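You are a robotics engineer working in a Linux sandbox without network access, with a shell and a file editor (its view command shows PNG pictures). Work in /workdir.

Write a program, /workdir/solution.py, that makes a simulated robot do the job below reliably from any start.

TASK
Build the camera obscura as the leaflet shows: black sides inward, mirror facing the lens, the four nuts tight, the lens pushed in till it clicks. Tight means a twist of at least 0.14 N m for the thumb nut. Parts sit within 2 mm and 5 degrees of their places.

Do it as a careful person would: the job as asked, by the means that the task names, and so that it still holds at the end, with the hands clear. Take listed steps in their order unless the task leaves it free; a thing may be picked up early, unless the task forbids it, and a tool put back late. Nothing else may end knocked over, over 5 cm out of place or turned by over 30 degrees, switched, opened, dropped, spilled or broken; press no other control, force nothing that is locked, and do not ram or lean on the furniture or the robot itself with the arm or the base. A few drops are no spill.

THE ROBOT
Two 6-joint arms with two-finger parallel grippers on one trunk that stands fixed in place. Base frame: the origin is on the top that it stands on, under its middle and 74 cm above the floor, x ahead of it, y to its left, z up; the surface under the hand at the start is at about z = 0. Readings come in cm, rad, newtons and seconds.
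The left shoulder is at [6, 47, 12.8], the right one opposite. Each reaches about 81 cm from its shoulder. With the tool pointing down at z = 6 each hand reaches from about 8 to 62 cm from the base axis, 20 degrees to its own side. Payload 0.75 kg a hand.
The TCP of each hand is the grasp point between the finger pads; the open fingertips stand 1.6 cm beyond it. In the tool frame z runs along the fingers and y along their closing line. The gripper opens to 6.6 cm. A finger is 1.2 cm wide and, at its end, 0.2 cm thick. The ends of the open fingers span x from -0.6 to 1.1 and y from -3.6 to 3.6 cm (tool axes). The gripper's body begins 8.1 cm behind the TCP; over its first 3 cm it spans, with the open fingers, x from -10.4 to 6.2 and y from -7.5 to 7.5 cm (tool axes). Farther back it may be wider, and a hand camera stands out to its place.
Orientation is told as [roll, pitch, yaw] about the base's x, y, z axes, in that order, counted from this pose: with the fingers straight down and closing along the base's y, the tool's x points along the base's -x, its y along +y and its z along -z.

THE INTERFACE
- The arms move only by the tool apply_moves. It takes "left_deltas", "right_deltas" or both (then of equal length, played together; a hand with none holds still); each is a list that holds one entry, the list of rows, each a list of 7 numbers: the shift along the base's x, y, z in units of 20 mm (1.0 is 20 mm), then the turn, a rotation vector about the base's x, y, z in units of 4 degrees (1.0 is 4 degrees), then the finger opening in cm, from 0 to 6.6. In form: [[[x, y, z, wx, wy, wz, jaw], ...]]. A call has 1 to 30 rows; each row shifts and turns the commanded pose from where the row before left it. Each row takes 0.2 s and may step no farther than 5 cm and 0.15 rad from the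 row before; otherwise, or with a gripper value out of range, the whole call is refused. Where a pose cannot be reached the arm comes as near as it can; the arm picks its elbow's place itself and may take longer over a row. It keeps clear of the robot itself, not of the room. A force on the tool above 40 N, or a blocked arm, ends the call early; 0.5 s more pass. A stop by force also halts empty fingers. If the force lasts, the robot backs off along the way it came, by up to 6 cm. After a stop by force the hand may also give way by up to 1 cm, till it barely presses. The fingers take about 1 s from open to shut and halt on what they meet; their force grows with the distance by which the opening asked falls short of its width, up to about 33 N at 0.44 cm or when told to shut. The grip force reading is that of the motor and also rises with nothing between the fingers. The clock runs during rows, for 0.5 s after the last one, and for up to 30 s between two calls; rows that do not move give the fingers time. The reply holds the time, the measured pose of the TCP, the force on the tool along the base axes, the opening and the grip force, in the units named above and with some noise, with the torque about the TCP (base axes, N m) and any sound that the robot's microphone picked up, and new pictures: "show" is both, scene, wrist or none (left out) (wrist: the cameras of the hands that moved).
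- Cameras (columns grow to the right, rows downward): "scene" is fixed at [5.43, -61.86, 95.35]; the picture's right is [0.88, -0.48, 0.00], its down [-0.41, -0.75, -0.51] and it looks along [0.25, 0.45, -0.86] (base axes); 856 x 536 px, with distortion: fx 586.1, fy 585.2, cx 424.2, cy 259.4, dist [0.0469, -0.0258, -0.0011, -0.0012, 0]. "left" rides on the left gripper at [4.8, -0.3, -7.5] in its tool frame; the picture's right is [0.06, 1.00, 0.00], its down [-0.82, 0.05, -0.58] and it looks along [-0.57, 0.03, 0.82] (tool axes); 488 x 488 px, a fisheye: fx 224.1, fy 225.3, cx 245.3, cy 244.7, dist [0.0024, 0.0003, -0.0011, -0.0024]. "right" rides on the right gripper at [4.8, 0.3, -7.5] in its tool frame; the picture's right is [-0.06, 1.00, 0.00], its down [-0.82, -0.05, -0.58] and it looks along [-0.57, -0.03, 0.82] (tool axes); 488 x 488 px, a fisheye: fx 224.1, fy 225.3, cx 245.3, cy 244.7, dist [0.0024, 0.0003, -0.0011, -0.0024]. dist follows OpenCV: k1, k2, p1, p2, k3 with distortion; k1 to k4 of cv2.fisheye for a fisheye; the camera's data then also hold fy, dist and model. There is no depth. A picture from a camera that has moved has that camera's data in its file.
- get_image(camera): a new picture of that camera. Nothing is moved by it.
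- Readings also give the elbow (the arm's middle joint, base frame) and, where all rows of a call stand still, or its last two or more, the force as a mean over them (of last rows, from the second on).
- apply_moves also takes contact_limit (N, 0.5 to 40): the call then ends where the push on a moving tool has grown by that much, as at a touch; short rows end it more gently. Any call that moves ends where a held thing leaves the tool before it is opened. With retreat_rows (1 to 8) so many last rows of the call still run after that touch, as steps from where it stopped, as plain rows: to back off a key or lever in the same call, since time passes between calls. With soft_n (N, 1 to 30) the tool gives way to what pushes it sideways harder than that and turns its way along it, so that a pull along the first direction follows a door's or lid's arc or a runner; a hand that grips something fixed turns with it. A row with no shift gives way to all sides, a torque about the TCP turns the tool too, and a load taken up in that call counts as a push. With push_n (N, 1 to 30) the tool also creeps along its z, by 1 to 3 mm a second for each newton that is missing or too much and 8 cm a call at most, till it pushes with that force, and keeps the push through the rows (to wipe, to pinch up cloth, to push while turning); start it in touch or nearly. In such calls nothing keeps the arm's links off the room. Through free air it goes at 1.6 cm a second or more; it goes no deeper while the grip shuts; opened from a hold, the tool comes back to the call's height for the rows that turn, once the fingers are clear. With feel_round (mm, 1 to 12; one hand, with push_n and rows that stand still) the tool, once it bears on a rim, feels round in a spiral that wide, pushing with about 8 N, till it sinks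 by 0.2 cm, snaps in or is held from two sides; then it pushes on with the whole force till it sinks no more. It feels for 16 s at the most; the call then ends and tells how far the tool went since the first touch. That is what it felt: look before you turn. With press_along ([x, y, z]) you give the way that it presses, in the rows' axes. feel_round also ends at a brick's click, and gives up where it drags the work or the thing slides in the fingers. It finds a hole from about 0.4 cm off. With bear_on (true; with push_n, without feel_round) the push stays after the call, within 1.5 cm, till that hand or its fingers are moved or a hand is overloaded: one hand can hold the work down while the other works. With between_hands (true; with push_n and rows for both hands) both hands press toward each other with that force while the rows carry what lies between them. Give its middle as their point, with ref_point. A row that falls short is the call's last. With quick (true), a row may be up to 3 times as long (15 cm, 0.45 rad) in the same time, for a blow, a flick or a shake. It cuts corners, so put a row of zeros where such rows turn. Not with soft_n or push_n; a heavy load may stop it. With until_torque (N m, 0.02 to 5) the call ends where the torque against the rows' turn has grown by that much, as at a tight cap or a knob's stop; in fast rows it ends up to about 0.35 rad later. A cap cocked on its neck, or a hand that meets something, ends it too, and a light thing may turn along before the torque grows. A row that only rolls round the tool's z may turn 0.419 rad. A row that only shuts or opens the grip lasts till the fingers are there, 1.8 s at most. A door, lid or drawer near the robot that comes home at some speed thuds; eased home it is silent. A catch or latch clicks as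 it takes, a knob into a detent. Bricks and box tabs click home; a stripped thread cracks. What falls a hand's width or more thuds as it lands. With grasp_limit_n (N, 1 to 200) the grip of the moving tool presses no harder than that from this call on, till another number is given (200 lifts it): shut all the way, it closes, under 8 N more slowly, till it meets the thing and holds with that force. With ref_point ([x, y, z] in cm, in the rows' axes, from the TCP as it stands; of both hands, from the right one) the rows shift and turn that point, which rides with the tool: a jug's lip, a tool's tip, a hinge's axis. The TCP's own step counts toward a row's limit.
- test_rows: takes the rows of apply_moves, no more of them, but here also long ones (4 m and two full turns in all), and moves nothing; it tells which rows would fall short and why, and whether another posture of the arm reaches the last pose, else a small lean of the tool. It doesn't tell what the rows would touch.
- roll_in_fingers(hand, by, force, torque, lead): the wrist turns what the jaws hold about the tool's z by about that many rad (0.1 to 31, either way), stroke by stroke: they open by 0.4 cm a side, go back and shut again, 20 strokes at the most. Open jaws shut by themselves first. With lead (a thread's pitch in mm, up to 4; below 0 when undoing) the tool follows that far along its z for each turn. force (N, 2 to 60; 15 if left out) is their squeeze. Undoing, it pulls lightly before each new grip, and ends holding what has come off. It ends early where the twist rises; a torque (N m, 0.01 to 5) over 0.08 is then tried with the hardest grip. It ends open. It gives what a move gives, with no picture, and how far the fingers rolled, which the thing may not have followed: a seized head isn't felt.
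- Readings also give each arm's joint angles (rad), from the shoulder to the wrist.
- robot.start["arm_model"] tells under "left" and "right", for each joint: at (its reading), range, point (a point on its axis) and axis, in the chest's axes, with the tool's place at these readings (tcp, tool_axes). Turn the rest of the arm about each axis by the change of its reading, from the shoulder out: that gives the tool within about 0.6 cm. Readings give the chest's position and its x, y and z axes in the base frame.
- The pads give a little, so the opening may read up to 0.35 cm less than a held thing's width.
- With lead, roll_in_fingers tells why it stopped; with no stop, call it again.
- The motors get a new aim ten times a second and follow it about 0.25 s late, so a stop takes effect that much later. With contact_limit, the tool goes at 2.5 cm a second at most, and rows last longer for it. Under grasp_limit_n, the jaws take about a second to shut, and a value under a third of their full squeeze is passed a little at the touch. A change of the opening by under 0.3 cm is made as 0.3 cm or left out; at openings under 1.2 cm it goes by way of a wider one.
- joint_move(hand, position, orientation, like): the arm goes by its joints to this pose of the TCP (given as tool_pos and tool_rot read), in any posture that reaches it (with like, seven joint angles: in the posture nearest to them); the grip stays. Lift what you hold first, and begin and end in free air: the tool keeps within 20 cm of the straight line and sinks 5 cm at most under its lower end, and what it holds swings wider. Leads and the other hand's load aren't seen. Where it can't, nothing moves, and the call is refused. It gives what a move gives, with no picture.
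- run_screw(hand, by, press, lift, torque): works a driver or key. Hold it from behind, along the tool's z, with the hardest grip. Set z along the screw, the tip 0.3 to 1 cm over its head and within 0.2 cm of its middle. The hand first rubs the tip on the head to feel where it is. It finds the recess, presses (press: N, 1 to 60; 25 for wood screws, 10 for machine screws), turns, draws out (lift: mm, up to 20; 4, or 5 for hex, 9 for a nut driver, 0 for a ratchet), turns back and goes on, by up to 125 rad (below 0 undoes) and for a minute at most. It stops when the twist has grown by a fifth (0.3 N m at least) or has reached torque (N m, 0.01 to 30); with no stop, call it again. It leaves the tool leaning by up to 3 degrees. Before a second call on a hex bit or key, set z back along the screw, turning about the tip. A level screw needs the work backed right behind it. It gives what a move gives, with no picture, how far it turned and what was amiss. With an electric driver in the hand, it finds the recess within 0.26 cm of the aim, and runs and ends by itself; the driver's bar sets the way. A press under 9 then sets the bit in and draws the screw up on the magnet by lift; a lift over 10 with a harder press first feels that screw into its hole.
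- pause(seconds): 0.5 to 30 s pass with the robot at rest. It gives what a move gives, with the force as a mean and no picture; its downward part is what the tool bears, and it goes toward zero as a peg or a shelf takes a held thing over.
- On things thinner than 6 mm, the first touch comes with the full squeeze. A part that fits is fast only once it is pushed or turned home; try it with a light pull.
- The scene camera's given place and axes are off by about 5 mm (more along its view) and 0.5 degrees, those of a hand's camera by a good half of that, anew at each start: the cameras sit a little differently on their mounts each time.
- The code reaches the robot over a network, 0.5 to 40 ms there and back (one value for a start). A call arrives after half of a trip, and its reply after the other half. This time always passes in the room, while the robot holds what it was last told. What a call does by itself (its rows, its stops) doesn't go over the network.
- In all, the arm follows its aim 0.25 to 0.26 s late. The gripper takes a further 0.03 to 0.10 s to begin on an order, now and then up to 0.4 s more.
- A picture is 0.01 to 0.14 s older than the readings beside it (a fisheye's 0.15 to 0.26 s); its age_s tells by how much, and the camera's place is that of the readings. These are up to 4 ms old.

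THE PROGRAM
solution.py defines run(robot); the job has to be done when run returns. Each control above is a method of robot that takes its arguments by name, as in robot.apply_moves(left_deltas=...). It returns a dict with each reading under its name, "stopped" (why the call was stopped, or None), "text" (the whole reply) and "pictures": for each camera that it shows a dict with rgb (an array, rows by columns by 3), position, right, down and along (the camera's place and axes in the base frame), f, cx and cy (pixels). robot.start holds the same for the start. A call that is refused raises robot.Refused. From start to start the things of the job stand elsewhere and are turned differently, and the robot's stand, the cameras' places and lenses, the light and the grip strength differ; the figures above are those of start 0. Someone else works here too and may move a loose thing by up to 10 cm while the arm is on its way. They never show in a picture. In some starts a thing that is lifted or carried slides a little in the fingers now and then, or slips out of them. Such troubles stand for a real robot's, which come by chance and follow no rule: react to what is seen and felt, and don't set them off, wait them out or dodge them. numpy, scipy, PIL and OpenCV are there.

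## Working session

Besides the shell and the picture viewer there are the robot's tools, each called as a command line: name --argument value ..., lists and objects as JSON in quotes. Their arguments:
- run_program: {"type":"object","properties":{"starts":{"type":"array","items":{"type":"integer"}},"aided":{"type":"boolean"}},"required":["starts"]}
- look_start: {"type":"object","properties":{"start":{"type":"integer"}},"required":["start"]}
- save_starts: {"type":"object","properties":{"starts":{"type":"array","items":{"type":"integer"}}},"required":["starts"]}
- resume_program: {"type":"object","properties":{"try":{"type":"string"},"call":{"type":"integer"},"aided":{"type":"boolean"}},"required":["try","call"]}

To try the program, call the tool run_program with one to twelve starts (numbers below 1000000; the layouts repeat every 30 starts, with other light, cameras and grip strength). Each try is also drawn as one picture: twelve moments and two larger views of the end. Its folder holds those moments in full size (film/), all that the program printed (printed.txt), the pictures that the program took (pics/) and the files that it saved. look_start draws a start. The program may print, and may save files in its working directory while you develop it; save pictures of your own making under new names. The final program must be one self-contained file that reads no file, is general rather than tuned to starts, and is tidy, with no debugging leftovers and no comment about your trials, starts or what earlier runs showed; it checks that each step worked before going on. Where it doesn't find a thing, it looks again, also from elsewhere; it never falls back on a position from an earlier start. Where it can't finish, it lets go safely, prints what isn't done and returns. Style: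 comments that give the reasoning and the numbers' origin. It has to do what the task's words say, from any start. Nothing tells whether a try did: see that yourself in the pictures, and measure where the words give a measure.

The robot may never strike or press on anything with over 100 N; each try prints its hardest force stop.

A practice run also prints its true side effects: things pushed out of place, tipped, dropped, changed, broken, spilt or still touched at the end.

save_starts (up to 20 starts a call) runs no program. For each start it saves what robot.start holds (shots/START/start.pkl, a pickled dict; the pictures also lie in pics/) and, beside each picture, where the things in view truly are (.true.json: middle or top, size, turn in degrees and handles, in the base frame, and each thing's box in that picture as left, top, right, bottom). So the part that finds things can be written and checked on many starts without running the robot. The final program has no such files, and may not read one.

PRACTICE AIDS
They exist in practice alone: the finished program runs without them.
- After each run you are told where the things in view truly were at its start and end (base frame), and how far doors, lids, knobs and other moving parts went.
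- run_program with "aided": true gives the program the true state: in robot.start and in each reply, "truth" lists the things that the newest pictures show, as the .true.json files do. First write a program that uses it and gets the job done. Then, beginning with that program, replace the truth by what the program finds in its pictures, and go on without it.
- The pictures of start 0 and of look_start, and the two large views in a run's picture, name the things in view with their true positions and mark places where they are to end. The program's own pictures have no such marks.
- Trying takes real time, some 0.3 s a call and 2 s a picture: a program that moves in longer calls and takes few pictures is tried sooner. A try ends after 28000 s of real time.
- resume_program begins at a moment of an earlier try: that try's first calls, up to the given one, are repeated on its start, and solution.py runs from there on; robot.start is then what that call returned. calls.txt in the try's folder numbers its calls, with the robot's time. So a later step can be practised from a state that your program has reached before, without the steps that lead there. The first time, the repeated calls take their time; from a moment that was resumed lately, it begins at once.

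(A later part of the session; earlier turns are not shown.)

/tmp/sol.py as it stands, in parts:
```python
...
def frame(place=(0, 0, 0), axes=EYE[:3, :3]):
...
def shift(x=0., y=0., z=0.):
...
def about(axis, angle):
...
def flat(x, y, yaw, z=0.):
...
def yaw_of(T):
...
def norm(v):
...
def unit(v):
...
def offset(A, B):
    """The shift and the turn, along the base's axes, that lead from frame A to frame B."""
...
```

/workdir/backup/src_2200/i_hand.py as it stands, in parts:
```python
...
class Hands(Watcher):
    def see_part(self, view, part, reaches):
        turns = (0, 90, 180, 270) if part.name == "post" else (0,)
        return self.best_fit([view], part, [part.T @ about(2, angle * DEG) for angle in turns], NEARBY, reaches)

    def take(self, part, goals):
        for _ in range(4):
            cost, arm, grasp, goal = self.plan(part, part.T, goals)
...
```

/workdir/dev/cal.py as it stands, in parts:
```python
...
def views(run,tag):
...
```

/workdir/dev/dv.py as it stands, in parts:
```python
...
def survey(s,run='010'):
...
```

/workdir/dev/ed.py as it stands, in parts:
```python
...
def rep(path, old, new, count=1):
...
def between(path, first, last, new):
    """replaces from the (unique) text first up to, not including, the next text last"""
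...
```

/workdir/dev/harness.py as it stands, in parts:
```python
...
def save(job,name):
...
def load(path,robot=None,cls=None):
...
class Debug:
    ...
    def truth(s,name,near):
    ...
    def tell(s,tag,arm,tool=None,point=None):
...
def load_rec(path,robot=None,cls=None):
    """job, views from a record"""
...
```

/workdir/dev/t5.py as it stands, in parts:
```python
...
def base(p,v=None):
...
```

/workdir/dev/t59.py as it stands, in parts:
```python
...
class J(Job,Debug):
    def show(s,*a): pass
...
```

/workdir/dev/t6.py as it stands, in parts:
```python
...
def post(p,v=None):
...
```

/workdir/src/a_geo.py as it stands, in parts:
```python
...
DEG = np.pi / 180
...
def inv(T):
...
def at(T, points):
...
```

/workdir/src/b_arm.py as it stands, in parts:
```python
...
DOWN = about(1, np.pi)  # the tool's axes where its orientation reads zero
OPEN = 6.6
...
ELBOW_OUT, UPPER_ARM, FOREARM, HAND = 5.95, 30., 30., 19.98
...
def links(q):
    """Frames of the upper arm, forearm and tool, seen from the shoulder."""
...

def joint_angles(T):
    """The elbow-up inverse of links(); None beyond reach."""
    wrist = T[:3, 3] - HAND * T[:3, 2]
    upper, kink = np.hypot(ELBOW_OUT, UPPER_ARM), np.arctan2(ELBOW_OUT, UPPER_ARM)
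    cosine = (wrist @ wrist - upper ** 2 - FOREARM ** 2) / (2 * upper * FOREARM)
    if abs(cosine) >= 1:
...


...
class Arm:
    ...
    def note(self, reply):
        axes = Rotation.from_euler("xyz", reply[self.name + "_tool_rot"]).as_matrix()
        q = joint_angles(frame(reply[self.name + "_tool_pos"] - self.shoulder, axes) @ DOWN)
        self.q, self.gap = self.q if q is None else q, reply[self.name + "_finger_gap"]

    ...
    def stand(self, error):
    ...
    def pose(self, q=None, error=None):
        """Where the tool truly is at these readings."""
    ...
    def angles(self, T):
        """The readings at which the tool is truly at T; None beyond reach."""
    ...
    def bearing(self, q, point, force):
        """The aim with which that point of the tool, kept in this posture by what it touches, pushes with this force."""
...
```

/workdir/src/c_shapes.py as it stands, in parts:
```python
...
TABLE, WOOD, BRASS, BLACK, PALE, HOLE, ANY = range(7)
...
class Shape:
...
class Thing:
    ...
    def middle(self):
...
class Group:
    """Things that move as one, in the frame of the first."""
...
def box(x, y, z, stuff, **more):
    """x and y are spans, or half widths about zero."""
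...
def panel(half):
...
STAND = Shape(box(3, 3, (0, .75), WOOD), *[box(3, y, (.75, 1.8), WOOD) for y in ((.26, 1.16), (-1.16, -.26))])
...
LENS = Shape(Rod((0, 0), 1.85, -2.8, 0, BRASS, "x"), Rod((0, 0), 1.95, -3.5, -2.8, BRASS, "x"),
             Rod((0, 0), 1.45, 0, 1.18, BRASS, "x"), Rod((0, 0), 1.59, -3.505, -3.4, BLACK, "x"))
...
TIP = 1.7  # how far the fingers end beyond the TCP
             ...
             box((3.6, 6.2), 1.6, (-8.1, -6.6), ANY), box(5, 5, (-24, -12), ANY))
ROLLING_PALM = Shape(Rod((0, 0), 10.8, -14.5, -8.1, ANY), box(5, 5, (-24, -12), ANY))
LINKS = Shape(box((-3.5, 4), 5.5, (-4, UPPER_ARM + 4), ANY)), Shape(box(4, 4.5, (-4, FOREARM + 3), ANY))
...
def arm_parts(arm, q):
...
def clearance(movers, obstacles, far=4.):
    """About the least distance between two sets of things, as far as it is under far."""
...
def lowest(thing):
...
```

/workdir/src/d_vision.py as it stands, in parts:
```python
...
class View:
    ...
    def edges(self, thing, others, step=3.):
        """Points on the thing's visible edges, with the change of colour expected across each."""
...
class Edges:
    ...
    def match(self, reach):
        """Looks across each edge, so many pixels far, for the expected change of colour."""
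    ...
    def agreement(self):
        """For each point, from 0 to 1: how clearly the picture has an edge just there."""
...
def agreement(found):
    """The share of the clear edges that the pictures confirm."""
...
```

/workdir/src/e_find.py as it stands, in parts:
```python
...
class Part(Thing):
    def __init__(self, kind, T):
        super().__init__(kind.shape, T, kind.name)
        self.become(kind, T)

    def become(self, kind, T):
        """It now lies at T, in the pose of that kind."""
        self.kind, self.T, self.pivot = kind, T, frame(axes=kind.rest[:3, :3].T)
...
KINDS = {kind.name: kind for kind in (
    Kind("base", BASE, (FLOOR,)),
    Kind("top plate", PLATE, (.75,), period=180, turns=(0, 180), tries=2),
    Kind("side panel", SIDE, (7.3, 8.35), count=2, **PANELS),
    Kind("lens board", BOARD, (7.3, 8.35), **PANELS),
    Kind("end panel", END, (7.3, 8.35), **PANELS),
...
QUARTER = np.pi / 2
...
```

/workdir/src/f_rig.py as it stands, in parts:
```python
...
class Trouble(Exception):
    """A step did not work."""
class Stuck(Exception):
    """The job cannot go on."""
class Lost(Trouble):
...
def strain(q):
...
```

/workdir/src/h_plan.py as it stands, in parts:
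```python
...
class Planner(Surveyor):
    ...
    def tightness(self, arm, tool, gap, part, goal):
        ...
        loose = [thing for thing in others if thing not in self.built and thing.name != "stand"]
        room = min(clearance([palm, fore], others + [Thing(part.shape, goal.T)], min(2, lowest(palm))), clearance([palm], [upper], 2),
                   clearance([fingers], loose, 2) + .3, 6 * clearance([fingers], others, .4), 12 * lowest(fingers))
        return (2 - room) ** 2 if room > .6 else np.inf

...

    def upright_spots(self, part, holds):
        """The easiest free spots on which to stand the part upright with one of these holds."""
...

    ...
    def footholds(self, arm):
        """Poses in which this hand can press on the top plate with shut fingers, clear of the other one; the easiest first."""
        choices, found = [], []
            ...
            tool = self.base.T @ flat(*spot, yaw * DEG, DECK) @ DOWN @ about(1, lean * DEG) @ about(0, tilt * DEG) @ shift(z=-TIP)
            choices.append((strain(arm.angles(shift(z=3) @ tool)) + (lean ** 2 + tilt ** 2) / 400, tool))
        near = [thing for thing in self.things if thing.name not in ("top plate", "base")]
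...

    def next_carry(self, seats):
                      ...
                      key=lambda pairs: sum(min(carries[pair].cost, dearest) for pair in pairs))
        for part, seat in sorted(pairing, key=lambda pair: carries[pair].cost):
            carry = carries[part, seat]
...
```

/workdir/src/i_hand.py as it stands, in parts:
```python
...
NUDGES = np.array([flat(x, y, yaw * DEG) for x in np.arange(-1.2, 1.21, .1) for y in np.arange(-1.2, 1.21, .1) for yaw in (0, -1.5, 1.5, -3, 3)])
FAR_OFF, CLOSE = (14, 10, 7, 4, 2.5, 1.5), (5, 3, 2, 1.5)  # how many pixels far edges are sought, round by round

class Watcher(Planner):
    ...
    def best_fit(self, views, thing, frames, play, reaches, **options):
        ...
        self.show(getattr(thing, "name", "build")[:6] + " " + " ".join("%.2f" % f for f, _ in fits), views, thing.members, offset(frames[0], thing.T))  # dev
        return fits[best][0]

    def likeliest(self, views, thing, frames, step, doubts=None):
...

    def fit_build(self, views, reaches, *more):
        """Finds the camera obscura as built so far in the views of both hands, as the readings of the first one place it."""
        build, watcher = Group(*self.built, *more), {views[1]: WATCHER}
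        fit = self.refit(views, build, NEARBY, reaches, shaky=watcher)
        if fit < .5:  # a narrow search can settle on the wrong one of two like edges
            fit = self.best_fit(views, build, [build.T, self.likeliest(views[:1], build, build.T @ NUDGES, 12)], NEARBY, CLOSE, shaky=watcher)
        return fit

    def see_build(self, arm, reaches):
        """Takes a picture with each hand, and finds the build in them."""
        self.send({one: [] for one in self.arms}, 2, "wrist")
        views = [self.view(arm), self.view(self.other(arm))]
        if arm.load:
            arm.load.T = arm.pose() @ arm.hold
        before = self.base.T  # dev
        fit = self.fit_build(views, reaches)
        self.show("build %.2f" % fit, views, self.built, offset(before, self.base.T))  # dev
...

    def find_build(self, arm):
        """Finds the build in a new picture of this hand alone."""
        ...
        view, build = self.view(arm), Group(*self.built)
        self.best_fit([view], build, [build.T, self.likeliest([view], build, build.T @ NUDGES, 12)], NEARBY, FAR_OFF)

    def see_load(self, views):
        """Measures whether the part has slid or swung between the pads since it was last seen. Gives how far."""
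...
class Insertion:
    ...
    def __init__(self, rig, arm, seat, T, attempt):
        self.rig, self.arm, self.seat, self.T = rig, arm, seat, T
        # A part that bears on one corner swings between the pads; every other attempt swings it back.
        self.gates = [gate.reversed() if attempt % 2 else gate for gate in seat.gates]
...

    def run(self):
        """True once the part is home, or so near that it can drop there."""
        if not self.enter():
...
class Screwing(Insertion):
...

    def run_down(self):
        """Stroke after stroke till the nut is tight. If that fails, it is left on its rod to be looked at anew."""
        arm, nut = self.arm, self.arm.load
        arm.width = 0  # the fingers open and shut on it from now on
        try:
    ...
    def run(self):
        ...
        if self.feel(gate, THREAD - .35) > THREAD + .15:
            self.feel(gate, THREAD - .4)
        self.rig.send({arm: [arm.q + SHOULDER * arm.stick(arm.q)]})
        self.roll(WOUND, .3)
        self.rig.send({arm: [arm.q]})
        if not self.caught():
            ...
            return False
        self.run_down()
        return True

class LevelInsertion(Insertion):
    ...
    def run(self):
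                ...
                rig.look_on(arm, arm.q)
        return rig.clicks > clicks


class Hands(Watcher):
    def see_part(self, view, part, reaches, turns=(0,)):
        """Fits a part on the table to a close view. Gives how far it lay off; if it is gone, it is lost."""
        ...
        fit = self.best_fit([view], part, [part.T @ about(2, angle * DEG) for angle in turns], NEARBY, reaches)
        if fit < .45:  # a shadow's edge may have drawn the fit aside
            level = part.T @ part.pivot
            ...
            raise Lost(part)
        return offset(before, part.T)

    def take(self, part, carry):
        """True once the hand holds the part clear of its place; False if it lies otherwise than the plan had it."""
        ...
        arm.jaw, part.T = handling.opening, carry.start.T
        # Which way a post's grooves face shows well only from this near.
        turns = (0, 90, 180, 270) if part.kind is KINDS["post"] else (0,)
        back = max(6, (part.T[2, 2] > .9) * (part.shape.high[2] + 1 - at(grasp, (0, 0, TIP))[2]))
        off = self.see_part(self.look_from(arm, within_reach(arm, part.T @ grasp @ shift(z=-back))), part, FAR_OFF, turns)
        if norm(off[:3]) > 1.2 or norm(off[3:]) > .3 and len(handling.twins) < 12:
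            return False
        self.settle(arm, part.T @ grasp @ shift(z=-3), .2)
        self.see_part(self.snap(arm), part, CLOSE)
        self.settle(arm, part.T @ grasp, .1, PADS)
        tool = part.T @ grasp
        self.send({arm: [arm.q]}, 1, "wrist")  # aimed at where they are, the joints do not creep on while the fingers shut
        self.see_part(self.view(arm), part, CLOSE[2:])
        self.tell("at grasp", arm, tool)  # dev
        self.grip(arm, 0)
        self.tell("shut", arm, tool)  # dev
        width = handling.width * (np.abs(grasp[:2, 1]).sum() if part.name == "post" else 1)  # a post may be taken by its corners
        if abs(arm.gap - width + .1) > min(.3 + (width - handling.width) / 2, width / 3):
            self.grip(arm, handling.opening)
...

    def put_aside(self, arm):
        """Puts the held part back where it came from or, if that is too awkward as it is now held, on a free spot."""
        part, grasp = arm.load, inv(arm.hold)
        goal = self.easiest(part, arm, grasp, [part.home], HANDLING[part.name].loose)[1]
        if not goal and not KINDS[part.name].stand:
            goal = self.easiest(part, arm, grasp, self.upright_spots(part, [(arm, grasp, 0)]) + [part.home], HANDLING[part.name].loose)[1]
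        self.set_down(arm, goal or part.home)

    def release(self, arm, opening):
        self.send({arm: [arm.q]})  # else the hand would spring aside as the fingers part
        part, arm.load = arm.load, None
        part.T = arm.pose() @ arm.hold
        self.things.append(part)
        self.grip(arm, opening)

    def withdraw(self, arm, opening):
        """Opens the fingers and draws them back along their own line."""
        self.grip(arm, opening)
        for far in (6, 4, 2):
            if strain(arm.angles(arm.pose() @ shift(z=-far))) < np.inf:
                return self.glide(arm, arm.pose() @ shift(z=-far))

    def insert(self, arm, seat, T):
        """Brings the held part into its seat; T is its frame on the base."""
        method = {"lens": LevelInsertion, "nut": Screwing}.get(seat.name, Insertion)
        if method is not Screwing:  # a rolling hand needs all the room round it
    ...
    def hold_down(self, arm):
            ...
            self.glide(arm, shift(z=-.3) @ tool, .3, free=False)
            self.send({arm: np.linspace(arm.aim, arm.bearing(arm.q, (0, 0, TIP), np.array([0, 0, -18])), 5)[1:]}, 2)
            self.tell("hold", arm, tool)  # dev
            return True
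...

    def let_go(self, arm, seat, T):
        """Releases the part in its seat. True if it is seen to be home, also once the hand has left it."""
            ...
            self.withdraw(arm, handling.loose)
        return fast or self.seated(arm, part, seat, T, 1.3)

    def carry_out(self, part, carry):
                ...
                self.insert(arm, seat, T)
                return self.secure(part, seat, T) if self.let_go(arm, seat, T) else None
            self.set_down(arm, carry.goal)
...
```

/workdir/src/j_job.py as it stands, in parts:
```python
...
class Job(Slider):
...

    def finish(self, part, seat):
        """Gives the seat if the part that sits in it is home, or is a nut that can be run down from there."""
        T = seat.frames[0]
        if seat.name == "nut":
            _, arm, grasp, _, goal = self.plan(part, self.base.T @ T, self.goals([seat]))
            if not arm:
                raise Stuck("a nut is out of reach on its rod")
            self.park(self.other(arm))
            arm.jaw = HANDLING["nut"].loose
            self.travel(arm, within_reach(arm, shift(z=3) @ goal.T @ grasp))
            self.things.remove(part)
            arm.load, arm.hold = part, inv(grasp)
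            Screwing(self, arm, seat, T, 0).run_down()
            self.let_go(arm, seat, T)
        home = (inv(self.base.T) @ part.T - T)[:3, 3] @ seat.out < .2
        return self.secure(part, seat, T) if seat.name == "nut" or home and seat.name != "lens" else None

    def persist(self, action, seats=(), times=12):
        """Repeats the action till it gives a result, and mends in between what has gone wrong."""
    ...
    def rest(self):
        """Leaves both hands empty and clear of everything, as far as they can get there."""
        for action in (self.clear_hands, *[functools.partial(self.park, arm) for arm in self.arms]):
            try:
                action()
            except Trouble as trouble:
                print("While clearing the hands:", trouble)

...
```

```bash
cd /workdir; cat > dev/p70.py <<'E'
from ed import *
H='/workdir/src/i_hand.py'; P='/workdir/src/h_plan.py'; J='/workdir/src/j_job.py'; A='/workdir/src/b_arm.py'; S='/workdir/src/c_shapes.py'; F='/workdir/src/e_find.py'
# stretched arm
rep(A,'''def joint_angles(T):
    """The elbow-up inverse of links(); None beyond reach."""''','''def joint_angles(T, stretch=np.inf):
    """The elbow-up inverse of links(); None beyond reach, unless the cosine of the elbow's bend is capped at stretch."""''')
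rep(A,"cosine = (wrist @ wrist - upper ** 2 - FOREARM ** 2) / (2 * upper * FOREARM)","cosine = min(stretch, (wrist @ wrist - upper ** 2 - FOREARM ** 2) / (2 * upper * FOREARM))")
rep(A,'''        q = joint_angles(frame(reply[self.name + "_tool_pos"] - self.shoulder, axes) @ DOWN)
        self.q, self.gap = self.q if q is None else q, reply[self.name + "_finger_gap"]''','''        self.q = joint_angles(frame(reply[self.name + "_tool_pos"] - self.shoulder, axes) @ DOWN, .9995)
        self.gap = reply[self.name + "_finger_gap"]''')
# coarse palm against the robot itself
rep(S,"ROLLING_PALM =","BOXED_PALM = Shape(box((-10.4, 6.2), 7.5, (-12, -8.1), ANY), box((-8, 5), 5, (-24, -12), ANY))  # as the robot guards itself\nROLLING_PALM =")
rep(P,'''        room = min(clearance([palm, fore], others + [Thing(part.shape, goal.T)], min(2, lowest(palm))), clearance([palm], [upper], 2),
''','''        room = min(clearance([palm, fore], others + [Thing(part.shape, goal.T)], min(2, lowest(palm))),
                   clearance([Thing(BOXED_PALM, tool)], self.fixed + [upper], 2),
''')
rep(P,"(lean ** 2 + tilt ** 2) / 400, tool))","(lean ** 2 + tilt ** 2) / 400 + spot[0] / 5, tool))")
rep(P,'''clear of the other one; the easiest first."""''','''clear of the other one.

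        The easiest come first, and those near the lens, which also keep the build from tipping.
        """''')
rep(P,"key=lambda pair: carries[pair].cost):","key=lambda pair: (not self.on_base(pair[0].T), carries[pair].cost)):")
# grooves
rep(F,'''        self.become(kind, T)

    def become''','''        self.become(kind, T)
        self.grooves = np.zeros(4)  # of a post: the evidence so far for each quarter turn

    def become''')
rep(H,'''    def see_load(self, views):''','''    def see_grooves(self, view, post):
        """Weighs which two faces of a post are grooved, by the grooves' own edges and the unbroken rims. True if it had to be turned."""
        frames = [post.T @ about(2, quarters * QUARTER) for quarters in range(4)]
        for quarters, post.T in enumerate(frames):
            if edges := view.edges(post, self.things, 2):
                edges.match(1.5)
                x, y, z = edges.points.T
                inner, outer = np.sort(np.abs([x, y]), 0)
                telling = (inner < .26) & ((np.maximum(x, y) > .59) | (outer > 1.09) & (np.abs(z - 4) > 3.99))
                post.grooves[quarters] += (edges.agreement()[telling] - .4).sum()
        best = post.grooves.argmax()
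        print("   grooves", post.grooves.round())  # dev
        post.T, post.grooves = frames[best], np.roll(post.grooves, -best)
        return best > 0

    def see_load(self, views):''')
between(H,"    def see_part(self, view, part, reaches, turns=(0,)):","        if fit < .45:  # a shadow's edge may have drawn the fit aside",'''    def see_part(self, view, part, reaches):
        """Fits a part on the table to a close view. False if the plan no longer suits it; if it is gone, it is lost."""
        before, part.pivot, post = part.T, frame(axes=part.T[:3, :3].T), part.kind is KINDS["post"]
        turns = (0, 1, 2, 3) if post and not part.grooves.any() else (0,)
        fit = self.best_fit([view], part, [part.T @ about(2, quarters * QUARTER) for quarters in turns], NEARBY, reaches)
        if fit < .45:  # a shadow's edge may have drawn the fit aside''')
rep(H,'''        return offset(before, part.T)

    def take''','''        if post:
            self.see_grooves(view, part)
        off = offset(before, part.T)
        return norm(off[:3]) < 1.2 and (norm(off[3:]) < .3 or len(HANDLING[part.name].twins) >= 12)

    def take''')
between(H,"        # Which way a post's grooves face shows well only from this near.","        self.tell(\"at grasp\", arm, tool)  # dev",'''        back = max(6, (part.T[2, 2] > .9) * (part.shape.high[2] + 1 - at(grasp, (0, 0, TIP))[2]))
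        q = arm.angles(part.T @ grasp @ shift(z=-back))
        if not self.see_part(self.look_from(arm, q if strain(q) < np.inf else raised(within_reach(arm, part.T @ grasp), back)), part, FAR_OFF):
            return False
        self.settle(arm, part.T @ grasp @ shift(z=-3), .2)
        if not self.see_part(self.snap(arm), part, CLOSE):
            return False
        tool = part.T @ grasp
        self.settle(arm, tool, .1, PADS)
        if norm(offset(arm.pose(), tool)[:3]) > .6:
            raise Trouble("the hand does not get to the " + part.name)
        self.send({arm: [arm.q]}, 1, "wrist")  # aimed at where they are, the joints do not creep on while the fingers shut
        if not self.see_part(self.view(arm), part, CLOSE[2:]):
            return False
        self.tell("at grasp", arm, tool)  # dev''')
# finding the build
between(H,"    def fit_build(self, views, reaches, *more):","        return fit\n",'''    def fit_build(self, views, reaches, *more):
        """Finds the camera obscura as built so far in a view of one hand or both, as the readings of the first one place it."""
        build, watcher = Group(*self.built, *more), dict.fromkeys(views[1:], WATCHER)
        before, fit = build.T, self.refit(views, build, NEARBY, reaches, shaky=watcher)
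        if fit < .5:  # a narrow search can settle on the wrong one of two like edges
            fit = self.best_fit(views, build, [build.T, self.likeliest(views[:1], build, build.T @ NUDGES, 12)], NEARBY, CLOSE, shaky=watcher)
        if fit < .35:  # the work may have dragged it round
            near, far = build.T, self.best_fit(views[:1], build, before @ SHOVES, NEARBY, FAR_OFF)
            fit = self.best_fit(views, build, [build.T if far > .45 else near], NEARBY, CLOSE, shaky=watcher)
        return fit
''')
rep(H,"FAR_OFF, CLOSE =","SHOVES = np.array([flat(x, y, yaw * DEG) for yaw in (0, -9, 9, -18, 18) for x, y in ((0, 0), (2, 0), (-2, 0), (0, 2), (0, -2))])\nFAR_OFF, CLOSE =")
between(H,"    def find_build(self, arm):","NEARBY, FAR_OFF)\n",'''    def find_build(self, arm, *more):
        """Finds the build in a new picture of this hand alone."""
        self.send({arm: []}, 2, "wrist")
        before = self.base.T  # dev
        fit = self.fit_build([self.view(arm)], FAR_OFF, *more)
        self.show("found %.2f" % fit, [self.view(arm)], self.built + list(more), offset(before, self.base.T))  # dev
''')
# nuts
rep(H,'''            self.feel(gate, THREAD - .4)
''','''            self.feel(gate, THREAD - .4)
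        if self.where()[0] < THREAD - .3:  # no rod has stopped it
            return False
''')
rep(H,"    def run_down(self):","    def drive_home(self):")
rep(H,"        self.run_down()\n","        self.drive_home()\n")
rep(H,'''        arm, nut = self.arm, self.arm.load
        arm.width = 0''','''        arm, nut = self.arm, self.part
        arm.width = 0''')
rep(H,"        self.rig, self.arm, self.seat, self.T = rig, arm, seat, T\n","        self.rig, self.arm, self.seat, self.T, self.part, self.clicks = rig, arm, seat, T, arm.load, rig.clicks\n")
between(H,'''    def run(self):
        """Pushes ever harder till''',"        return rig.clicks > clicks\n",'''    def snapped(self):
        """The lens looks home before it is, so only the sound tells."""
        return self.rig.clicks > self.clicks

    def push(self, point, way, forces):
        """Pushes ever harder with that point of the tool till the lens snaps in, and eases off again."""
        arm, rig = self.arm, self.rig
        entry, start, inward = arm.pose(), self.where()[0], rig.base.T[:3, :3] @ -self.seat.out
        for force in forces:
            if self.snapped() or self.where()[0] < -.9:
                break
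            aim = arm.bearing(within_reach(arm, shift(*inward * (start - self.where()[0] + .1)) @ entry), point, force * way)
            done = rig.send({arm: np.linspace(arm.aim, aim, 4)[1:]}, 3)
            r = rig.reply  # dev
            print("push", force, "h %.2f" % self.where()[0], self.where()[1] * [10, 10, 10, 57, 57, 57], np.array(r[arm.name + "_wrist_force"]) @ rig.base.T[:3, :3], np.array(r[rig.other(arm).name + "_wrist_force"]) @ rig.base.T[:3, :3], [t and (t["centre"], t["yaw"], t["tilt"]) for t in (rig.truth("base", rig.base.middle), rig.truth("lens", self.way(0)[:3, 3]))], flush=True)  # dev
            self.log += " p%d %.2f %.0f" % (force, self.where()[0], (np.array(r[arm.name + "_wrist_force"]) @ rig.base.T[:3, :3])[0])  # dev
            if not done:
                break
        rig.send({arm: np.linspace(arm.aim, arm.q, 4)[1:]})

    def shove(self, way):
        """Lets go of the lens and pushes on its front with the fingertips, which cannot slip as the pads do on its barrel."""
        arm, rig, lens = self.arm, self.rig, self.part
        rig.release(arm, 6)
        lens.T, axes = self.way(.2), arm.pose()[:3, :3]
        tips = max([(-.23, 0, TIP), (.76, 0, TIP)], key=lambda corner: axes @ corner @ way)
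        arm.hold = inv(frame(at(self.way(0), (LENS.low[0], 0, 0)) - axes @ tips, axes)) @ self.way(0)
        rig.glide(arm, self.tool(1.6), 1)
        rig.grip(arm, 2)
        rig.find_build(arm, lens)
        rig.settle(arm, self.tool(.8), .15, tips, 4)
        rig.glide(arm, self.tool(0), .3, free=False)
        self.log += " shove"  # dev
        self.push(tips, way, range(8, 37, 4))
        rig.glide(arm, self.tool(1.6), 1)

    def drive_home(self):
        """Snaps the lens in while the other hand holds the build. If that fails, it is left in its bore to be looked at anew."""
        arm, rig, holder = self.arm, self.rig, self.rig.other(self.arm)
        held = rig.hold_down(holder)
        way = rig.base.T[:3, :3] @ -self.seat.out - [0, 0, .1 if held else .4]  # with no hand on the build, the lens bears down on it
        try:
            if arm.jaw == 0:  # the pads hold up to about 20 N
                self.push(arm.hold[:3, 3], way, range(6, 19, 4))
            if not self.snapped():
                self.shove(way)
        except Trouble as trouble:
            print("Pushing the lens:", trouble)
        if held:
            rig.send({holder: np.linspace(holder.aim, holder.q, 4)[1:]})
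            rig.withdraw(holder, 0)
        if not self.snapped():
            rig.release(arm, OPEN)
            raise Lost(self.part)

    def run(self):
        if not self.enter():
            return self.snapped()
        self.rig.send({self.arm: [self.arm.q]})
        if not self.snapped():
            self.drive_home()
        return True


METHODS = collections.defaultdict(lambda: Insertion, lens=LevelInsertion, nut=Screwing)
''')
rep(H,'method = {"lens": LevelInsertion, "nut": Screwing}.get(seat.name, Insertion)','method = METHODS[seat.name]')
rep(H,'''        part, arm.load = arm.load, None
        part.T = arm.pose() @ arm.hold
        self.things.append(part)
''','''        if arm.load:
            self.things.append(arm.load)
            arm.load.T, arm.load = arm.pose() @ arm.hold, None
''')
rep(H,'''np.array([0, 0, -18])), 5)[1:]}, 2)
''','''self.base.T[:3, :3] @ [-3, 0, -18]), 5)[1:]}, 2)
            # The joints' friction keeps the push up while the motors ease off, which leaves room below the stop at 40 N.
            self.send({arm: [arm.q + (arm.aim - arm.q) * min(1, 20 / norm(self.reply[arm.name + "_wrist_force"]))]}, 1)
''')
between(H,"    def let_go(self, arm, seat, T):","        return fast or self.seated(arm, part, seat, T, 1.3)\n",'''    def let_go(self, arm, part, seat, T):
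        """Releases the part in its seat. True if it is seen to be home, also once the hand has left it."""
        handling = HANDLING[part.name]
        fast = seat.name in ("nut", "lens")  # these have been felt or heard to be home
        self.release(arm, max(handling.width + .35, arm.jaw))
        try:
            for size in () if fast else (1, 1.2, 1.4, 1, 1.6):
                if self.seated(arm, part, seat, T):
                    break
                self.rattle(arm, size)
        finally:
            self.withdraw(arm, handling.loose)
        if fast:
            part.T = self.base.T @ T
            self.find_build(arm, part)
        return fast or self.seated(arm, part, seat, T, 1.3) and not (seat.name == "post" and self.see_grooves(self.view(arm), part))
''')
rep(H,"self.let_go(arm, seat, T) else None","self.let_go(arm, part, seat, T) else None")
between(H,"    def put_aside(self, arm):","        self.set_down(arm, goal or part.home)\n",'''    def put_aside(self, arm):
        """Puts the held part back where it came from or, if that is too awkward as it is now held, wherever it can."""
        part, grasp, goals = arm.load, inv(arm.hold), [arm.load.home]
        goal = self.easiest(part, arm, grasp, goals, HANDLING[part.name].loose)[1]
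        if not goal:
            goals += self.empty_stands(part) if KINDS[part.name].stand is STAND else self.upright_spots(part, [(arm, grasp, 0)])
            goal = self.easiest(part, arm, grasp, goals, HANDLING[part.name].loose)[1]
        self.set_down(arm, goal or part.home)

    def lay_down(self, arm):
        """The last resort: lowers the held part, tilted as it is, onto the freest bit of table and lets go."""
        choices, tool = [], arm.pose()
        low = shift(*-tool[:2, 3], -min(map(lowest, self.body(arm, arm.q)))) @ tool
        for x, y, yaw in itertools.product(range(5, 46, 5), range(-45, 46, 5), range(0, 360, 45)):
            T = flat(x, y, yaw * DEG) @ low
            if (cost := strain(q := arm.angles(shift(z=3) @ T))) < 3:
                choices.append((cost - clearance(self.body(arm, q), self.things + self.robot_parts(arm), 6), T))
        if choices:
            self.travel(arm, arm.angles(shift(z=3) @ cheapest(*choices)[1]))
            self.glide(arm, cheapest(*choices)[1], .5, free=False)
            self.release(arm, OPEN)
            self.withdraw(arm, OPEN)
''')
rep(P,"    def upright_spots(self, part, holds):",'''    def empty_stands(self, panel):
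        """The ways to put a panel into any stand that holds none."""
        empty = [thing for thing in self.things if thing.shape is STAND
                 and all(norm((part.T - thing.T)[:2, 3]) > 1.5 for part in self.parts())]
        return [Goal(stand.T @ about(2, yaw) @ panel.kind.rest, panel.home.away, kind=panel.kind) for stand in empty for yaw in (0, np.pi)]

    def upright_spots(self, part, holds):''')
between(J,"    def finish(self, part, seat):","home and seat.name != \"lens\" else None\n",'''    def finish(self, part, seat):
        """Gives the seat if the part that sits in it is home, or is a nut or the lens and can be driven home from there."""
        T = seat.frames[0]
        if seat.name in ("nut", "lens"):
            _, arm, grasp, _, goal = self.plan(part, self.base.T @ T, self.goals([seat]))
            if not arm:
                raise Stuck("the " + part.name + " is out of reach in its seat")
            self.park(self.other(arm))
            arm.jaw, T = HANDLING[part.name].loose, inv(self.base.T) @ goal.T
            self.travel(arm, within_reach(arm, shift(*3 * unit(goal.away)) @ goal.T @ grasp))
            self.things.remove(part)
            arm.load, arm.hold, arm.width = part, inv(grasp), 0
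            METHODS[seat.name](self, arm, seat, T, 0).drive_home()
            self.let_go(arm, part, seat, T)
        elif (inv(self.base.T) @ part.T - T)[:3, 3] @ seat.out > .2:
            return None
        return self.secure(part, seat, T)
''')
rep(J,'''        for action in (self.clear_hands, *[functools.partial(self.park, arm) for arm in self.arms]):
            try:
                action()
            except Trouble as trouble:
''','''        def free(arm):
            if arm.load:
                self.lay_down(arm)
            self.park(arm)

        for action in (self.clear_hands, *[functools.partial(free, arm) for arm in self.arms]):
            try:
                action()
            except Trouble as trouble:
''')
E
cat dev/ed.py; cd dev; python p70.py && cd ../src && python -c "import j_job" && grep -n "run_down\|see_part\|let_go" *.py
```

```text
"""safe replace: from ed import rep; rep('src/x.py', old, new)"""
def rep(path, old, new, count=1):
    path=path if path.startswith('/') else '/workdir/'+path
    s=open(path).read()
    assert old and s.count(old)==count, (s.count(old), old[:80])
    open(path,'w').write(s.replace(old,new))
def between(path, first, last, new):
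    """replaces from the (unique) text first up to, not including, the next text last"""
    path=path if path.startswith('/') else '/workdir/'+path
    s=open(path).read()
    assert first and s.count(first)==1, (s.count(first), first)
    a=s.index(first); b=s.index(last,a+1) if last else len(s)
    open(path,'w').write(s[:a]+new+s[b:])Traceback (most recent call last):
  File "<string>", line 1, in <module>
    import j_job
  File "/workdir/src/j_job.py", line 289
    home and seat.name != "lens" else None
                                 ^^^^
SyntaxError: invalid syntax
```

```bash
cd /workdir; cp backup/src_0530/*.py src/; cat >> dev/ed.py <<'E'

def through(path, first, last, new):
    """like between, but including last"""
    path=path if path.startswith('/') else '/workdir/'+path
    s=open(path).read()
    assert first and s.count(first)==1, (s.count(first), first)
    a=s.index(first); b=s.index(last,a+1)+len(last)
    open(path,'w').write(s[:a]+new+s[b:])
E
sed -i 's/^between(/through(/' dev/p70.py; cd dev; python p70.py && cd ../src && python -c "import j_job" && grep -n "run_down\|see_part\|let_go" *.py; sed -n '/^class Hands/,/def set_down/p' i_hand.py | head -50; sed -n '/def fit_build/,/def see_grooves/p' i_hand.py
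```

```text
i_hand.py:486:    def see_part(self, view, part, reaches):
i_hand.py:511:        if not self.see_part(self.look_from(arm, q if strain(q) < np.inf else raised(within_reach(arm, part.T @ grasp), back)), part, FAR_OFF):
i_hand.py:514:        if not self.see_part(self.snap(arm), part, CLOSE):
i_hand.py:521:        if not self.see_part(self.view(arm), part, CLOSE[2:]):
i_hand.py:657:    def let_go(self, arm, part, seat, T):
i_hand.py:682:                return self.secure(part, seat, T) if self.let_go(arm, part, seat, T) else None
j_job.py:285:            self.let_go(arm, part, seat, T)
class Hands(Watcher):
    def see_part(self, view, part, reaches):
        """Fits a part on the table to a close view. False if the plan no longer suits it; if it is gone, it is lost."""
        before, part.pivot, post = part.T, frame(axes=part.T[:3, :3].T), part.kind is KINDS["post"]
        turns = (0, 1, 2, 3) if post and not part.grooves.any() else (0,)
        fit = self.best_fit([view], part, [part.T @ about(2, quarters * QUARTER) for quarters in turns], NEARBY, reaches)
        if fit < .45:  # a shadow's edge may have drawn the fit aside
            level = part.T @ part.pivot
            fit = self.best_fit([view], part, [part.T, self.likeliest([view], part, level @ NUDGES @ inv(part.pivot), 5)], NEARBY, CLOSE)
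        count, _, bare = Search([view], []).cover(part, view)
        print("   bare %.2f of %d" % (bare / (count + 1), count))  # dev
        if fit < .2 or bare > .5 * count + 20 and part.name not in ("screen", "mirror block"):
            raise Lost(part)
        if post:
            self.see_grooves(view, part)
        off = offset(before, part.T)
        return norm(off[:3]) < 1.2 and (norm(off[3:]) < .3 or len(HANDLING[part.name].twins) >= 12)

    def take(self, part, carry):
        """True once the hand holds the part clear of its place; False if it lies otherwise than the plan had it."""
        arm, grasp, handling = carry.arm, carry.grasp, HANDLING[part.name]
        print("  take", part.name, arm.name, "cost %.1f lean %.0f" % (carry.cost, np.arccos(-grasp[2, 2]) / DEG), "relay" * (not carry.goal.seat))  # dev
        self.park(self.other(arm))
        arm.jaw, part.T = handling.opening, carry.start.T
        back = max(6, (part.T[2, 2] > .9) * (part.shape.high[2] + 1 - at(grasp, (0, 0, TIP))[2]))
        q = arm.angles(part.T @ grasp @ shift(z=-back))
        if not self.see_part(self.look_from(arm, q if strain(q) < np.inf else raised(within_reach(arm, part.T @ grasp), back)), part, FAR_OFF):
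            return False
        self.settle(arm, part.T @ grasp @ shift(z=-3), .2)
        if not self.see_part(self.snap(arm), part, CLOSE):
            return False
        tool = part.T @ grasp
        self.settle(arm, tool, .1, PADS)
        if norm(offset(arm.pose(), tool)[:3]) > .6:
            raise Trouble("the hand does not get to the " + part.name)
        self.send({arm: [arm.q]}, 1, "wrist")  # aimed at where they are, the joints do not creep on while the fingers shut
        if not self.see_part(self.view(arm), part, CLOSE[2:]):
            return False
        self.tell("at grasp", arm, tool)  # dev
        self.grip(arm, 0)
        self.tell("shut", arm, tool)  # dev
        width = handling.width * (np.abs(grasp[:2, 1]).sum() if part.name == "post" else 1)  # a post may be taken by its corners
        if abs(arm.gap - width + .1) > min(.3 + (width - handling.width) / 2, width / 3):
            self.grip(arm, handling.opening)
            raise Lost(part)
        # The fingers centre the part along their closing line; along the other two axes it lies as they met it.
        arm.load, arm.width, arm.hold = part, arm.gap, shift(*(inv(arm.pose()) @ tool)[:3, 3] * [1, 0, 1]) @ inv(grasp)
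        self.things.remove(part)
        part.pivot = EYE
        if not self.on_base(part.T):
    def fit_build(self, views, reaches, *more):
        """Finds the camera obscura as built so far in a view of one hand or both, as the readings of the first one place it."""
        build, watcher = Group(*self.built, *more), dict.fromkeys(views[1:], WATCHER)
        before, fit = build.T, self.refit(views, build, NEARBY, reaches, shaky=watcher)
        if fit < .5:  # a narrow search can settle on the wrong one of two like edges
            fit = self.best_fit(views, build, [build.T, self.likeliest(views[:1], build, build.T @ NUDGES, 12)], NEARBY, CLOSE, shaky=watcher)
        if fit < .35:  # the work may have dragged it round
            near, far = build.T, self.best_fit(views[:1], build, before @ SHOVES, NEARBY, FAR_OFF)
            fit = self.best_fit(views, build, [build.T if far > .45 else near], NEARBY, CLOSE, shaky=watcher)
        return fit

    def see_build(self, arm, reaches):
        """Takes a picture with each hand, and finds the build in them."""
        self.send({one: [] for one in self.arms}, 2, "wrist")
        views = [self.view(arm), self.view(self.other(arm))]
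        if arm.load:
            arm.load.T = arm.pose() @ arm.hold
        before = self.base.T  # dev
        fit = self.fit_build(views, reaches)
        self.show("build %.2f" % fit, views, self.built, offset(before, self.base.T))  # dev
        self.record("build", views)  # dev
        return views, fit

    def find_build(self, arm, *more):
        """Finds the build in a new picture of this hand alone."""
        self.send({arm: []}, 2, "wrist")
        before = self.base.T  # dev
        fit = self.fit_build([self.view(arm)], FAR_OFF, *more)
        self.show("found %.2f" % fit, [self.view(arm)], self.built + list(more), offset(before, self.base.T))  # dev

    def see_grooves(self, view, post):
```

```bash
cd /workdir/dev; cat > t66.py <<'E'
from harness import *
from j_job import *
import time
class J(Job,Debug):
    def show(s,*a): pass
job,v=load_rec('063_start77/rec_0747_build.pkl',None,J)
t=time.time(); print(job.fit_build(v,FAR_OFF),job.base.T[:2,3],yaw_of(job.base.T)/DEG,time.time()-t)
for n in (175,180,140):
    job,v=load_rec('063_start60/rec_%04d_seated.pkl'%n,None,J); p=job.things[-1]; p.grooves=np.zeros(4)
    print(job.see_grooves(v[0],p))
job=load('/workdir/runs/063_start60/fail.pkl',None,J); arm=job.right; part=arm.load
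gs=[part.home]+job.empty_stands(part); print(len(gs),job.easiest(part,arm,inv(arm.hold),gs,1.7))
job.travel=lambda a,q:print('travel',arm.pose(q)[:3,3]); job.glide=job.release=job.withdraw=lambda *a,**k:None
t=time.time(); job.lay_down(arm); print(time.time()-t)
for s in (67,76,62):
    job=load('/workdir/runs/063_start%d/survey.pkl'%s,None,J)
    part,c=job.next_carry(STEPS[0]); print(s,part.middle.round(),c.cost,c.arm.name,(c.start.T@c.grasp)[:3,[0,2]].T.round(2).tolist(),clearance([Thing(BOXED_PALM,c.start.T@c.grasp)],job.fixed+arm_parts(c.arm,c.arm.angles(c.start.T@c.grasp))[:1],5))
E
OPENBLAS_NUM_THREADS=1 python t66.py; grep -h "take mirror" ../runs/063_start{67,76,62}/log.txt; sed -n 22,31p ../runs/063_start67/log.txt | cut -c1-160;  (OPENBLAS_NUM_THREADS=1 python t37.py > /tmp/t37.log 2>&1 &)
```

```text
0.7372329939239998 [22.72  3.89] 139.8925215510495 7.827729225158691
   grooves [-0. 85. 79. -7.]
True
   grooves [ 2. 38. 28. -7.]
True
   grooves [ 20.   3. -12.   2.]
False
5 (inf, None)
travel [35.   -5.   10.23]
0.9323990345001221
67 [ 22. -50.   3.] 1.442204214108672 right [[-0.2, -0.98, 0.0], [0.0, -0.0, -1.0]] 0.7999635610801459
76 [ 20. -39.   3.] 3.7019245331351534 right [[0.11, -0.86, 0.5], [0.06, -0.5, -0.87]] 1.4535412079461576
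62 [ 20. -40.   3.] 4.420783586008476 right [[-0.52, 0.7, 0.5], [-0.3, 0.4, -0.87]] 0.8491153188475167
  take mirror block right cost 1.5 lean 0 
  take mirror block right cost 1.4 lean 0 
  take mirror block right cost 1.7 lean 15 
  take mirror block right cost 2.0 lean 15 
  take mirror block right cost 2.9 lean 0 
  take mirror block right cost 2.9 lean 0 
  take mirror block right cost 2.9 lean 30 
  take mirror block right cost 1.0 lean 15 
  take mirror block right cost 4.2 lean 30 relay
  take mirror block right cost 0.3 lean 0 
    70 dragged off mm [-2.   1.   1.3] deg [-0.8 -0.5 -0. ] Fz -4.2 gap 6.08
drag r 6 gap 6.08 want [-4.  5.  0.] miss [-0.8 -0.2  0.1] #71
    75 base 0.88 0.88 0.88 mm [-0.1  0.3  0.5] deg [-0.   0.   0.2]
  take mirror block right cost 1.5 lean 0 
    76 mirror 0.88 mm [ 0.7 -0.1  0.5] deg [ 0.  0. -0.]
   bare 0.88 of 967
   stop: None ["right hand out of reach, approached as far as the arm can: row 1 (row 1: the arm would meet the robot's body; short by 1.7 cm and 0.035 rad)"]
   stop: None ["right hand out of reach, approached as far as the arm can: row 1 (row 1: the arm would meet the robot's body; short by 1.5 cm and 0.017 rad)"]
   stop: None ["right hand out of reach, approached as far as the arm can: row 1 (row 1: the arm would meet the robot's body; short by 1.5 cm and 0.017 rad)"]
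   stop: None ["right hand out of reach, approached as far as the arm can: row 1 (row 1: the arm would meet the robot's body; short by 1.5 cm and 0.017 rad)"]
```

```bash
cd /workdir/dev; grep -n "take\|stop:\|grasp" ../runs/063_start76/log.txt | cut -c1-60,100-170 | head -16;  grep -n "take\|stop:\|grasp" ../runs/063_start62/log.txt | cut -c1-60,100-170 | head -12; cat > t67.py <<'E'
from harness import *
from j_job import *
import h_plan
class J(Job,Debug): pass
h_plan.BOXED_PALM=PALM
for s in (67,76,62):
    job=load('/workdir/runs/063_start%d/%s.pkl'%(s,'survey'),None,J)
    if s!=62: job.base.T=load('/workdir/runs/063_start%d/fail.pkl'%s,None,J).base.T
    else: job.base.T=load('/workdir/runs/063_start62/step0.pkl',None,J).base.T
    part,c=job.next_carry(STEPS[0]); T=c.start.T@c.grasp; print(s,round(c.cost,1),T[:3,3].round(1),T[:3,[0,2]].T.round(2).tolist())
    for h in (0,1.5,3,4.5,6):
        t=T@shift(z=-h); q=c.arm.angles(t); up,fore=arm_parts(c.arm,q)
        print('  ',h,q.round(2),[[round(clearance([Thing(sh,t)],o,9),1) for o in (job.fixed,[up])] for sh in (PALM,BOXED_PALM)])
E
OPENBLAS_NUM_THREADS=1 python t67.py; python - <<'E'
from PIL import Image
import glob
fs=sorted(glob.glob('/workdir/runs/063_start67/film/*.png')); W=Image.new('RGB',(1280,400))
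for k,f in enumerate((fs[7],fs[9])): W.paste(Image.open(f),(640*k,0))
W.save('/workdir/a.png')
E
```

```text
9:  take nut right cost 2.5 lean 0 relay
16:    31 at grasp off mm [ 0.9 -0.4 -0.5] deg [ 0.1 -0.3  0
34:  take mirror block right cost 1.0 lean 15 
37:   stop: None ["right hand out of reach, approached as fa would meet the robot's body; short by 0.9 cm and 0.0 rad)"]
38:   stop: None ["right hand out of reach, approached as fa would meet the robot's body; short by 0.9 cm and 0.0 rad)"]
39:   stop: None ["right hand out of reach, approached as fa would meet the robot's body; short by 0.9 cm and 0.0 rad)"]
40:   stop: None ["right hand out of reach, approached as fa would meet the robot's body; short by 0.9 cm and 0.0 rad)"]
41:   stop: None ["right hand out of reach, approached as fa would meet the robot's body; short by 0.9 cm and 0.0 rad)"]
42:   stop: None ["right hand out of reach, approached as fa would meet the robot's body; short by 1.0 cm and 0.0 rad)"]
43:   stop: None ["right hand out of reach, approached as fa would meet the robot's body; short by 0.9 cm and 0.0 rad)"]
44:   stop: None ["right hand out of reach, approached as fa would meet the robot's body; short by 0.9 cm and 0.0 rad)"]
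47:   stop: None ["right hand out of reach, approached as fa would meet the robot's body; short by 1.4 cm and 0.0 rad)"]
48:   stop: None ["right hand out of reach, approached as fa would meet the robot's body; short by 1.4 cm and 0.0 rad)"]
49:   stop: None ["right hand out of reach, approached as fa would meet the robot's body; short by 1.3 cm and 0.0 rad)"]
50:   stop: None ["right hand out of reach, approached as fa would meet the robot's body; short by 1.2 cm and 0.0 rad)"]
51:   stop: None ["right hand out of reach, approached as fa would meet the robot's body; short by 1.4 cm and 0.0 rad)"]
16:  take mirror block right cost 4.2 lean 30 relay
21:   stop: None ["right hand out of reach, approached as fa would meet the robot's body; short by 0.6 cm and 0.0 rad)"]
22:   stop: None ["right hand out of reach, approached as fa would meet the robot's body; short by 0.8 cm and 0.0 rad)"]
23:   stop: None ["right hand out of reach, approached as fa would meet the robot's body; short by 0.6 cm and 0.0 rad)"]
24:   stop: None ["right hand out of reach, approached as fa would meet the robot's body; short by 0.6 cm and 0.0 rad)"]
25:   stop: None ["right hand out of reach, approached as fa would meet the robot's body; short by 0.6 cm and 0.0 rad)"]
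26:   stop: None ["right hand out of reach, approached as fa would meet the robot's body; short by 0.6 cm and 0.0 rad)"]
27:   stop: None ["right hand out of reach, approached as fa would meet the robot's body; short by 0.6 cm and 0.0 rad)"]
28:   stop: None ["right hand out of reach, approached as fa would meet the robot's body; short by 0.6 cm and 0.0 rad)"]
31:    81 at grasp off mm [ 0.8 -1.2  4.5] deg [ 0.1 -0.1  0
34:  take mirror block right cost 0.3 lean 0 
41:   100 at grasp off mm [-0.1  0.1  0. ] deg [ 0.1 -0.  -0
67 1.5 [ 21.4 -50.5   3.4] [[0.2, 0.98, -0.0], [0.0, -0.0, -1.0]]
   0 [-0.24 -0.45  2.72 -0.    0.88  1.55] [[np.float64(0.8), np.float64(2.8)], [np.float64(0.8), np.float64(2.7)]]
   1.5 [-0.24 -0.5   2.69 -0.01  0.96  1.55] [[np.float64(0.8), np.float64(2.7)], [np.float64(0.8), np.float64(2.7)]]
   3 [-0.24 -0.55  2.66 -0.01  1.04  1.56] [[np.float64(0.8), np.float64(2.8)], [np.float64(0.8), np.float64(2.8)]]
   4.5 [-0.24 -0.58  2.62 -0.01  1.11  1.56] [[np.float64(0.8), np.float64(3.4)], [np.float64(0.8), np.float64(3.4)]]
   6 [-0.24 -0.61  2.59 -0.01  1.18  1.56] [[np.float64(1.5), np.float64(4.0)], [np.float64(1.5), np.float64(4.0)]]
76 1.0 [ 20.3 -39.6   3.4] [[-0.12, 0.96, -0.26], [0.03, -0.26, -0.97]]
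   0 [ 0.76 -0.3   2.63 -0.27  0.98  2.23] [[np.float64(1.2), np.float64(2.7)], [np.float64(0.1), np.float64(1.0)]]
   1.5 [ 0.78 -0.34  2.6  -0.26  1.05  2.23] [[np.float64(1.4), np.float64(3.6)], [np.float64(0.1), np.float64(1.3)]]
   3 [ 0.79 -0.38  2.57 -0.24  1.12  2.22] [[np.float64(1.5), np.float64(4.5)], [np.float64(0.2), np.float64(1.6)]]
   4.5 [ 0.81 -0.4   2.53 -0.23  1.19  2.22] [[np.float64(1.5), np.float64(5.5)], [np.float64(1.0), np.float64(2.1)]]
   6 [ 0.82 -0.43  2.49 -0.23  1.25  2.22] [[np.float64(2.1), np.float64(6.0)], [np.float64(2.1), np.float64(2.6)]]
62 4.1 [ 20.9 -41.6   3.5] [[0.52, -0.7, -0.5], [-0.3, 0.4, -0.87]]
   0 [-0.11 -0.15  2.58  0.46  1.08 -2.63] [[np.float64(2.0), np.float64(4.0)], [np.float64(0.2), np.float64(1.2)]]
   1.5 [-0.14 -0.18  2.55  0.44  1.15 -2.62] [[np.float64(2.4), np.float64(4.8)], [np.float64(0.4), np.float64(1.7)]]
   3 [-0.16 -0.21  2.51  0.42  1.21 -2.61] [[np.float64(2.4), np.float64(5.8)], [np.float64(1.0), np.float64(2.3)]]
   4.5 [-0.19 -0.23  2.47  0.4   1.27 -2.61] [[np.float64(2.4), np.float64(6.1)], [np.float64(1.8), np.float64(2.9)]]
   6 [-0.21 -0.24  2.43  0.39  1.33 -2.61] [[np.float64(2.8), np.float64(6.2)], [np.float64(2.7), np.float64(3.5)]]
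```

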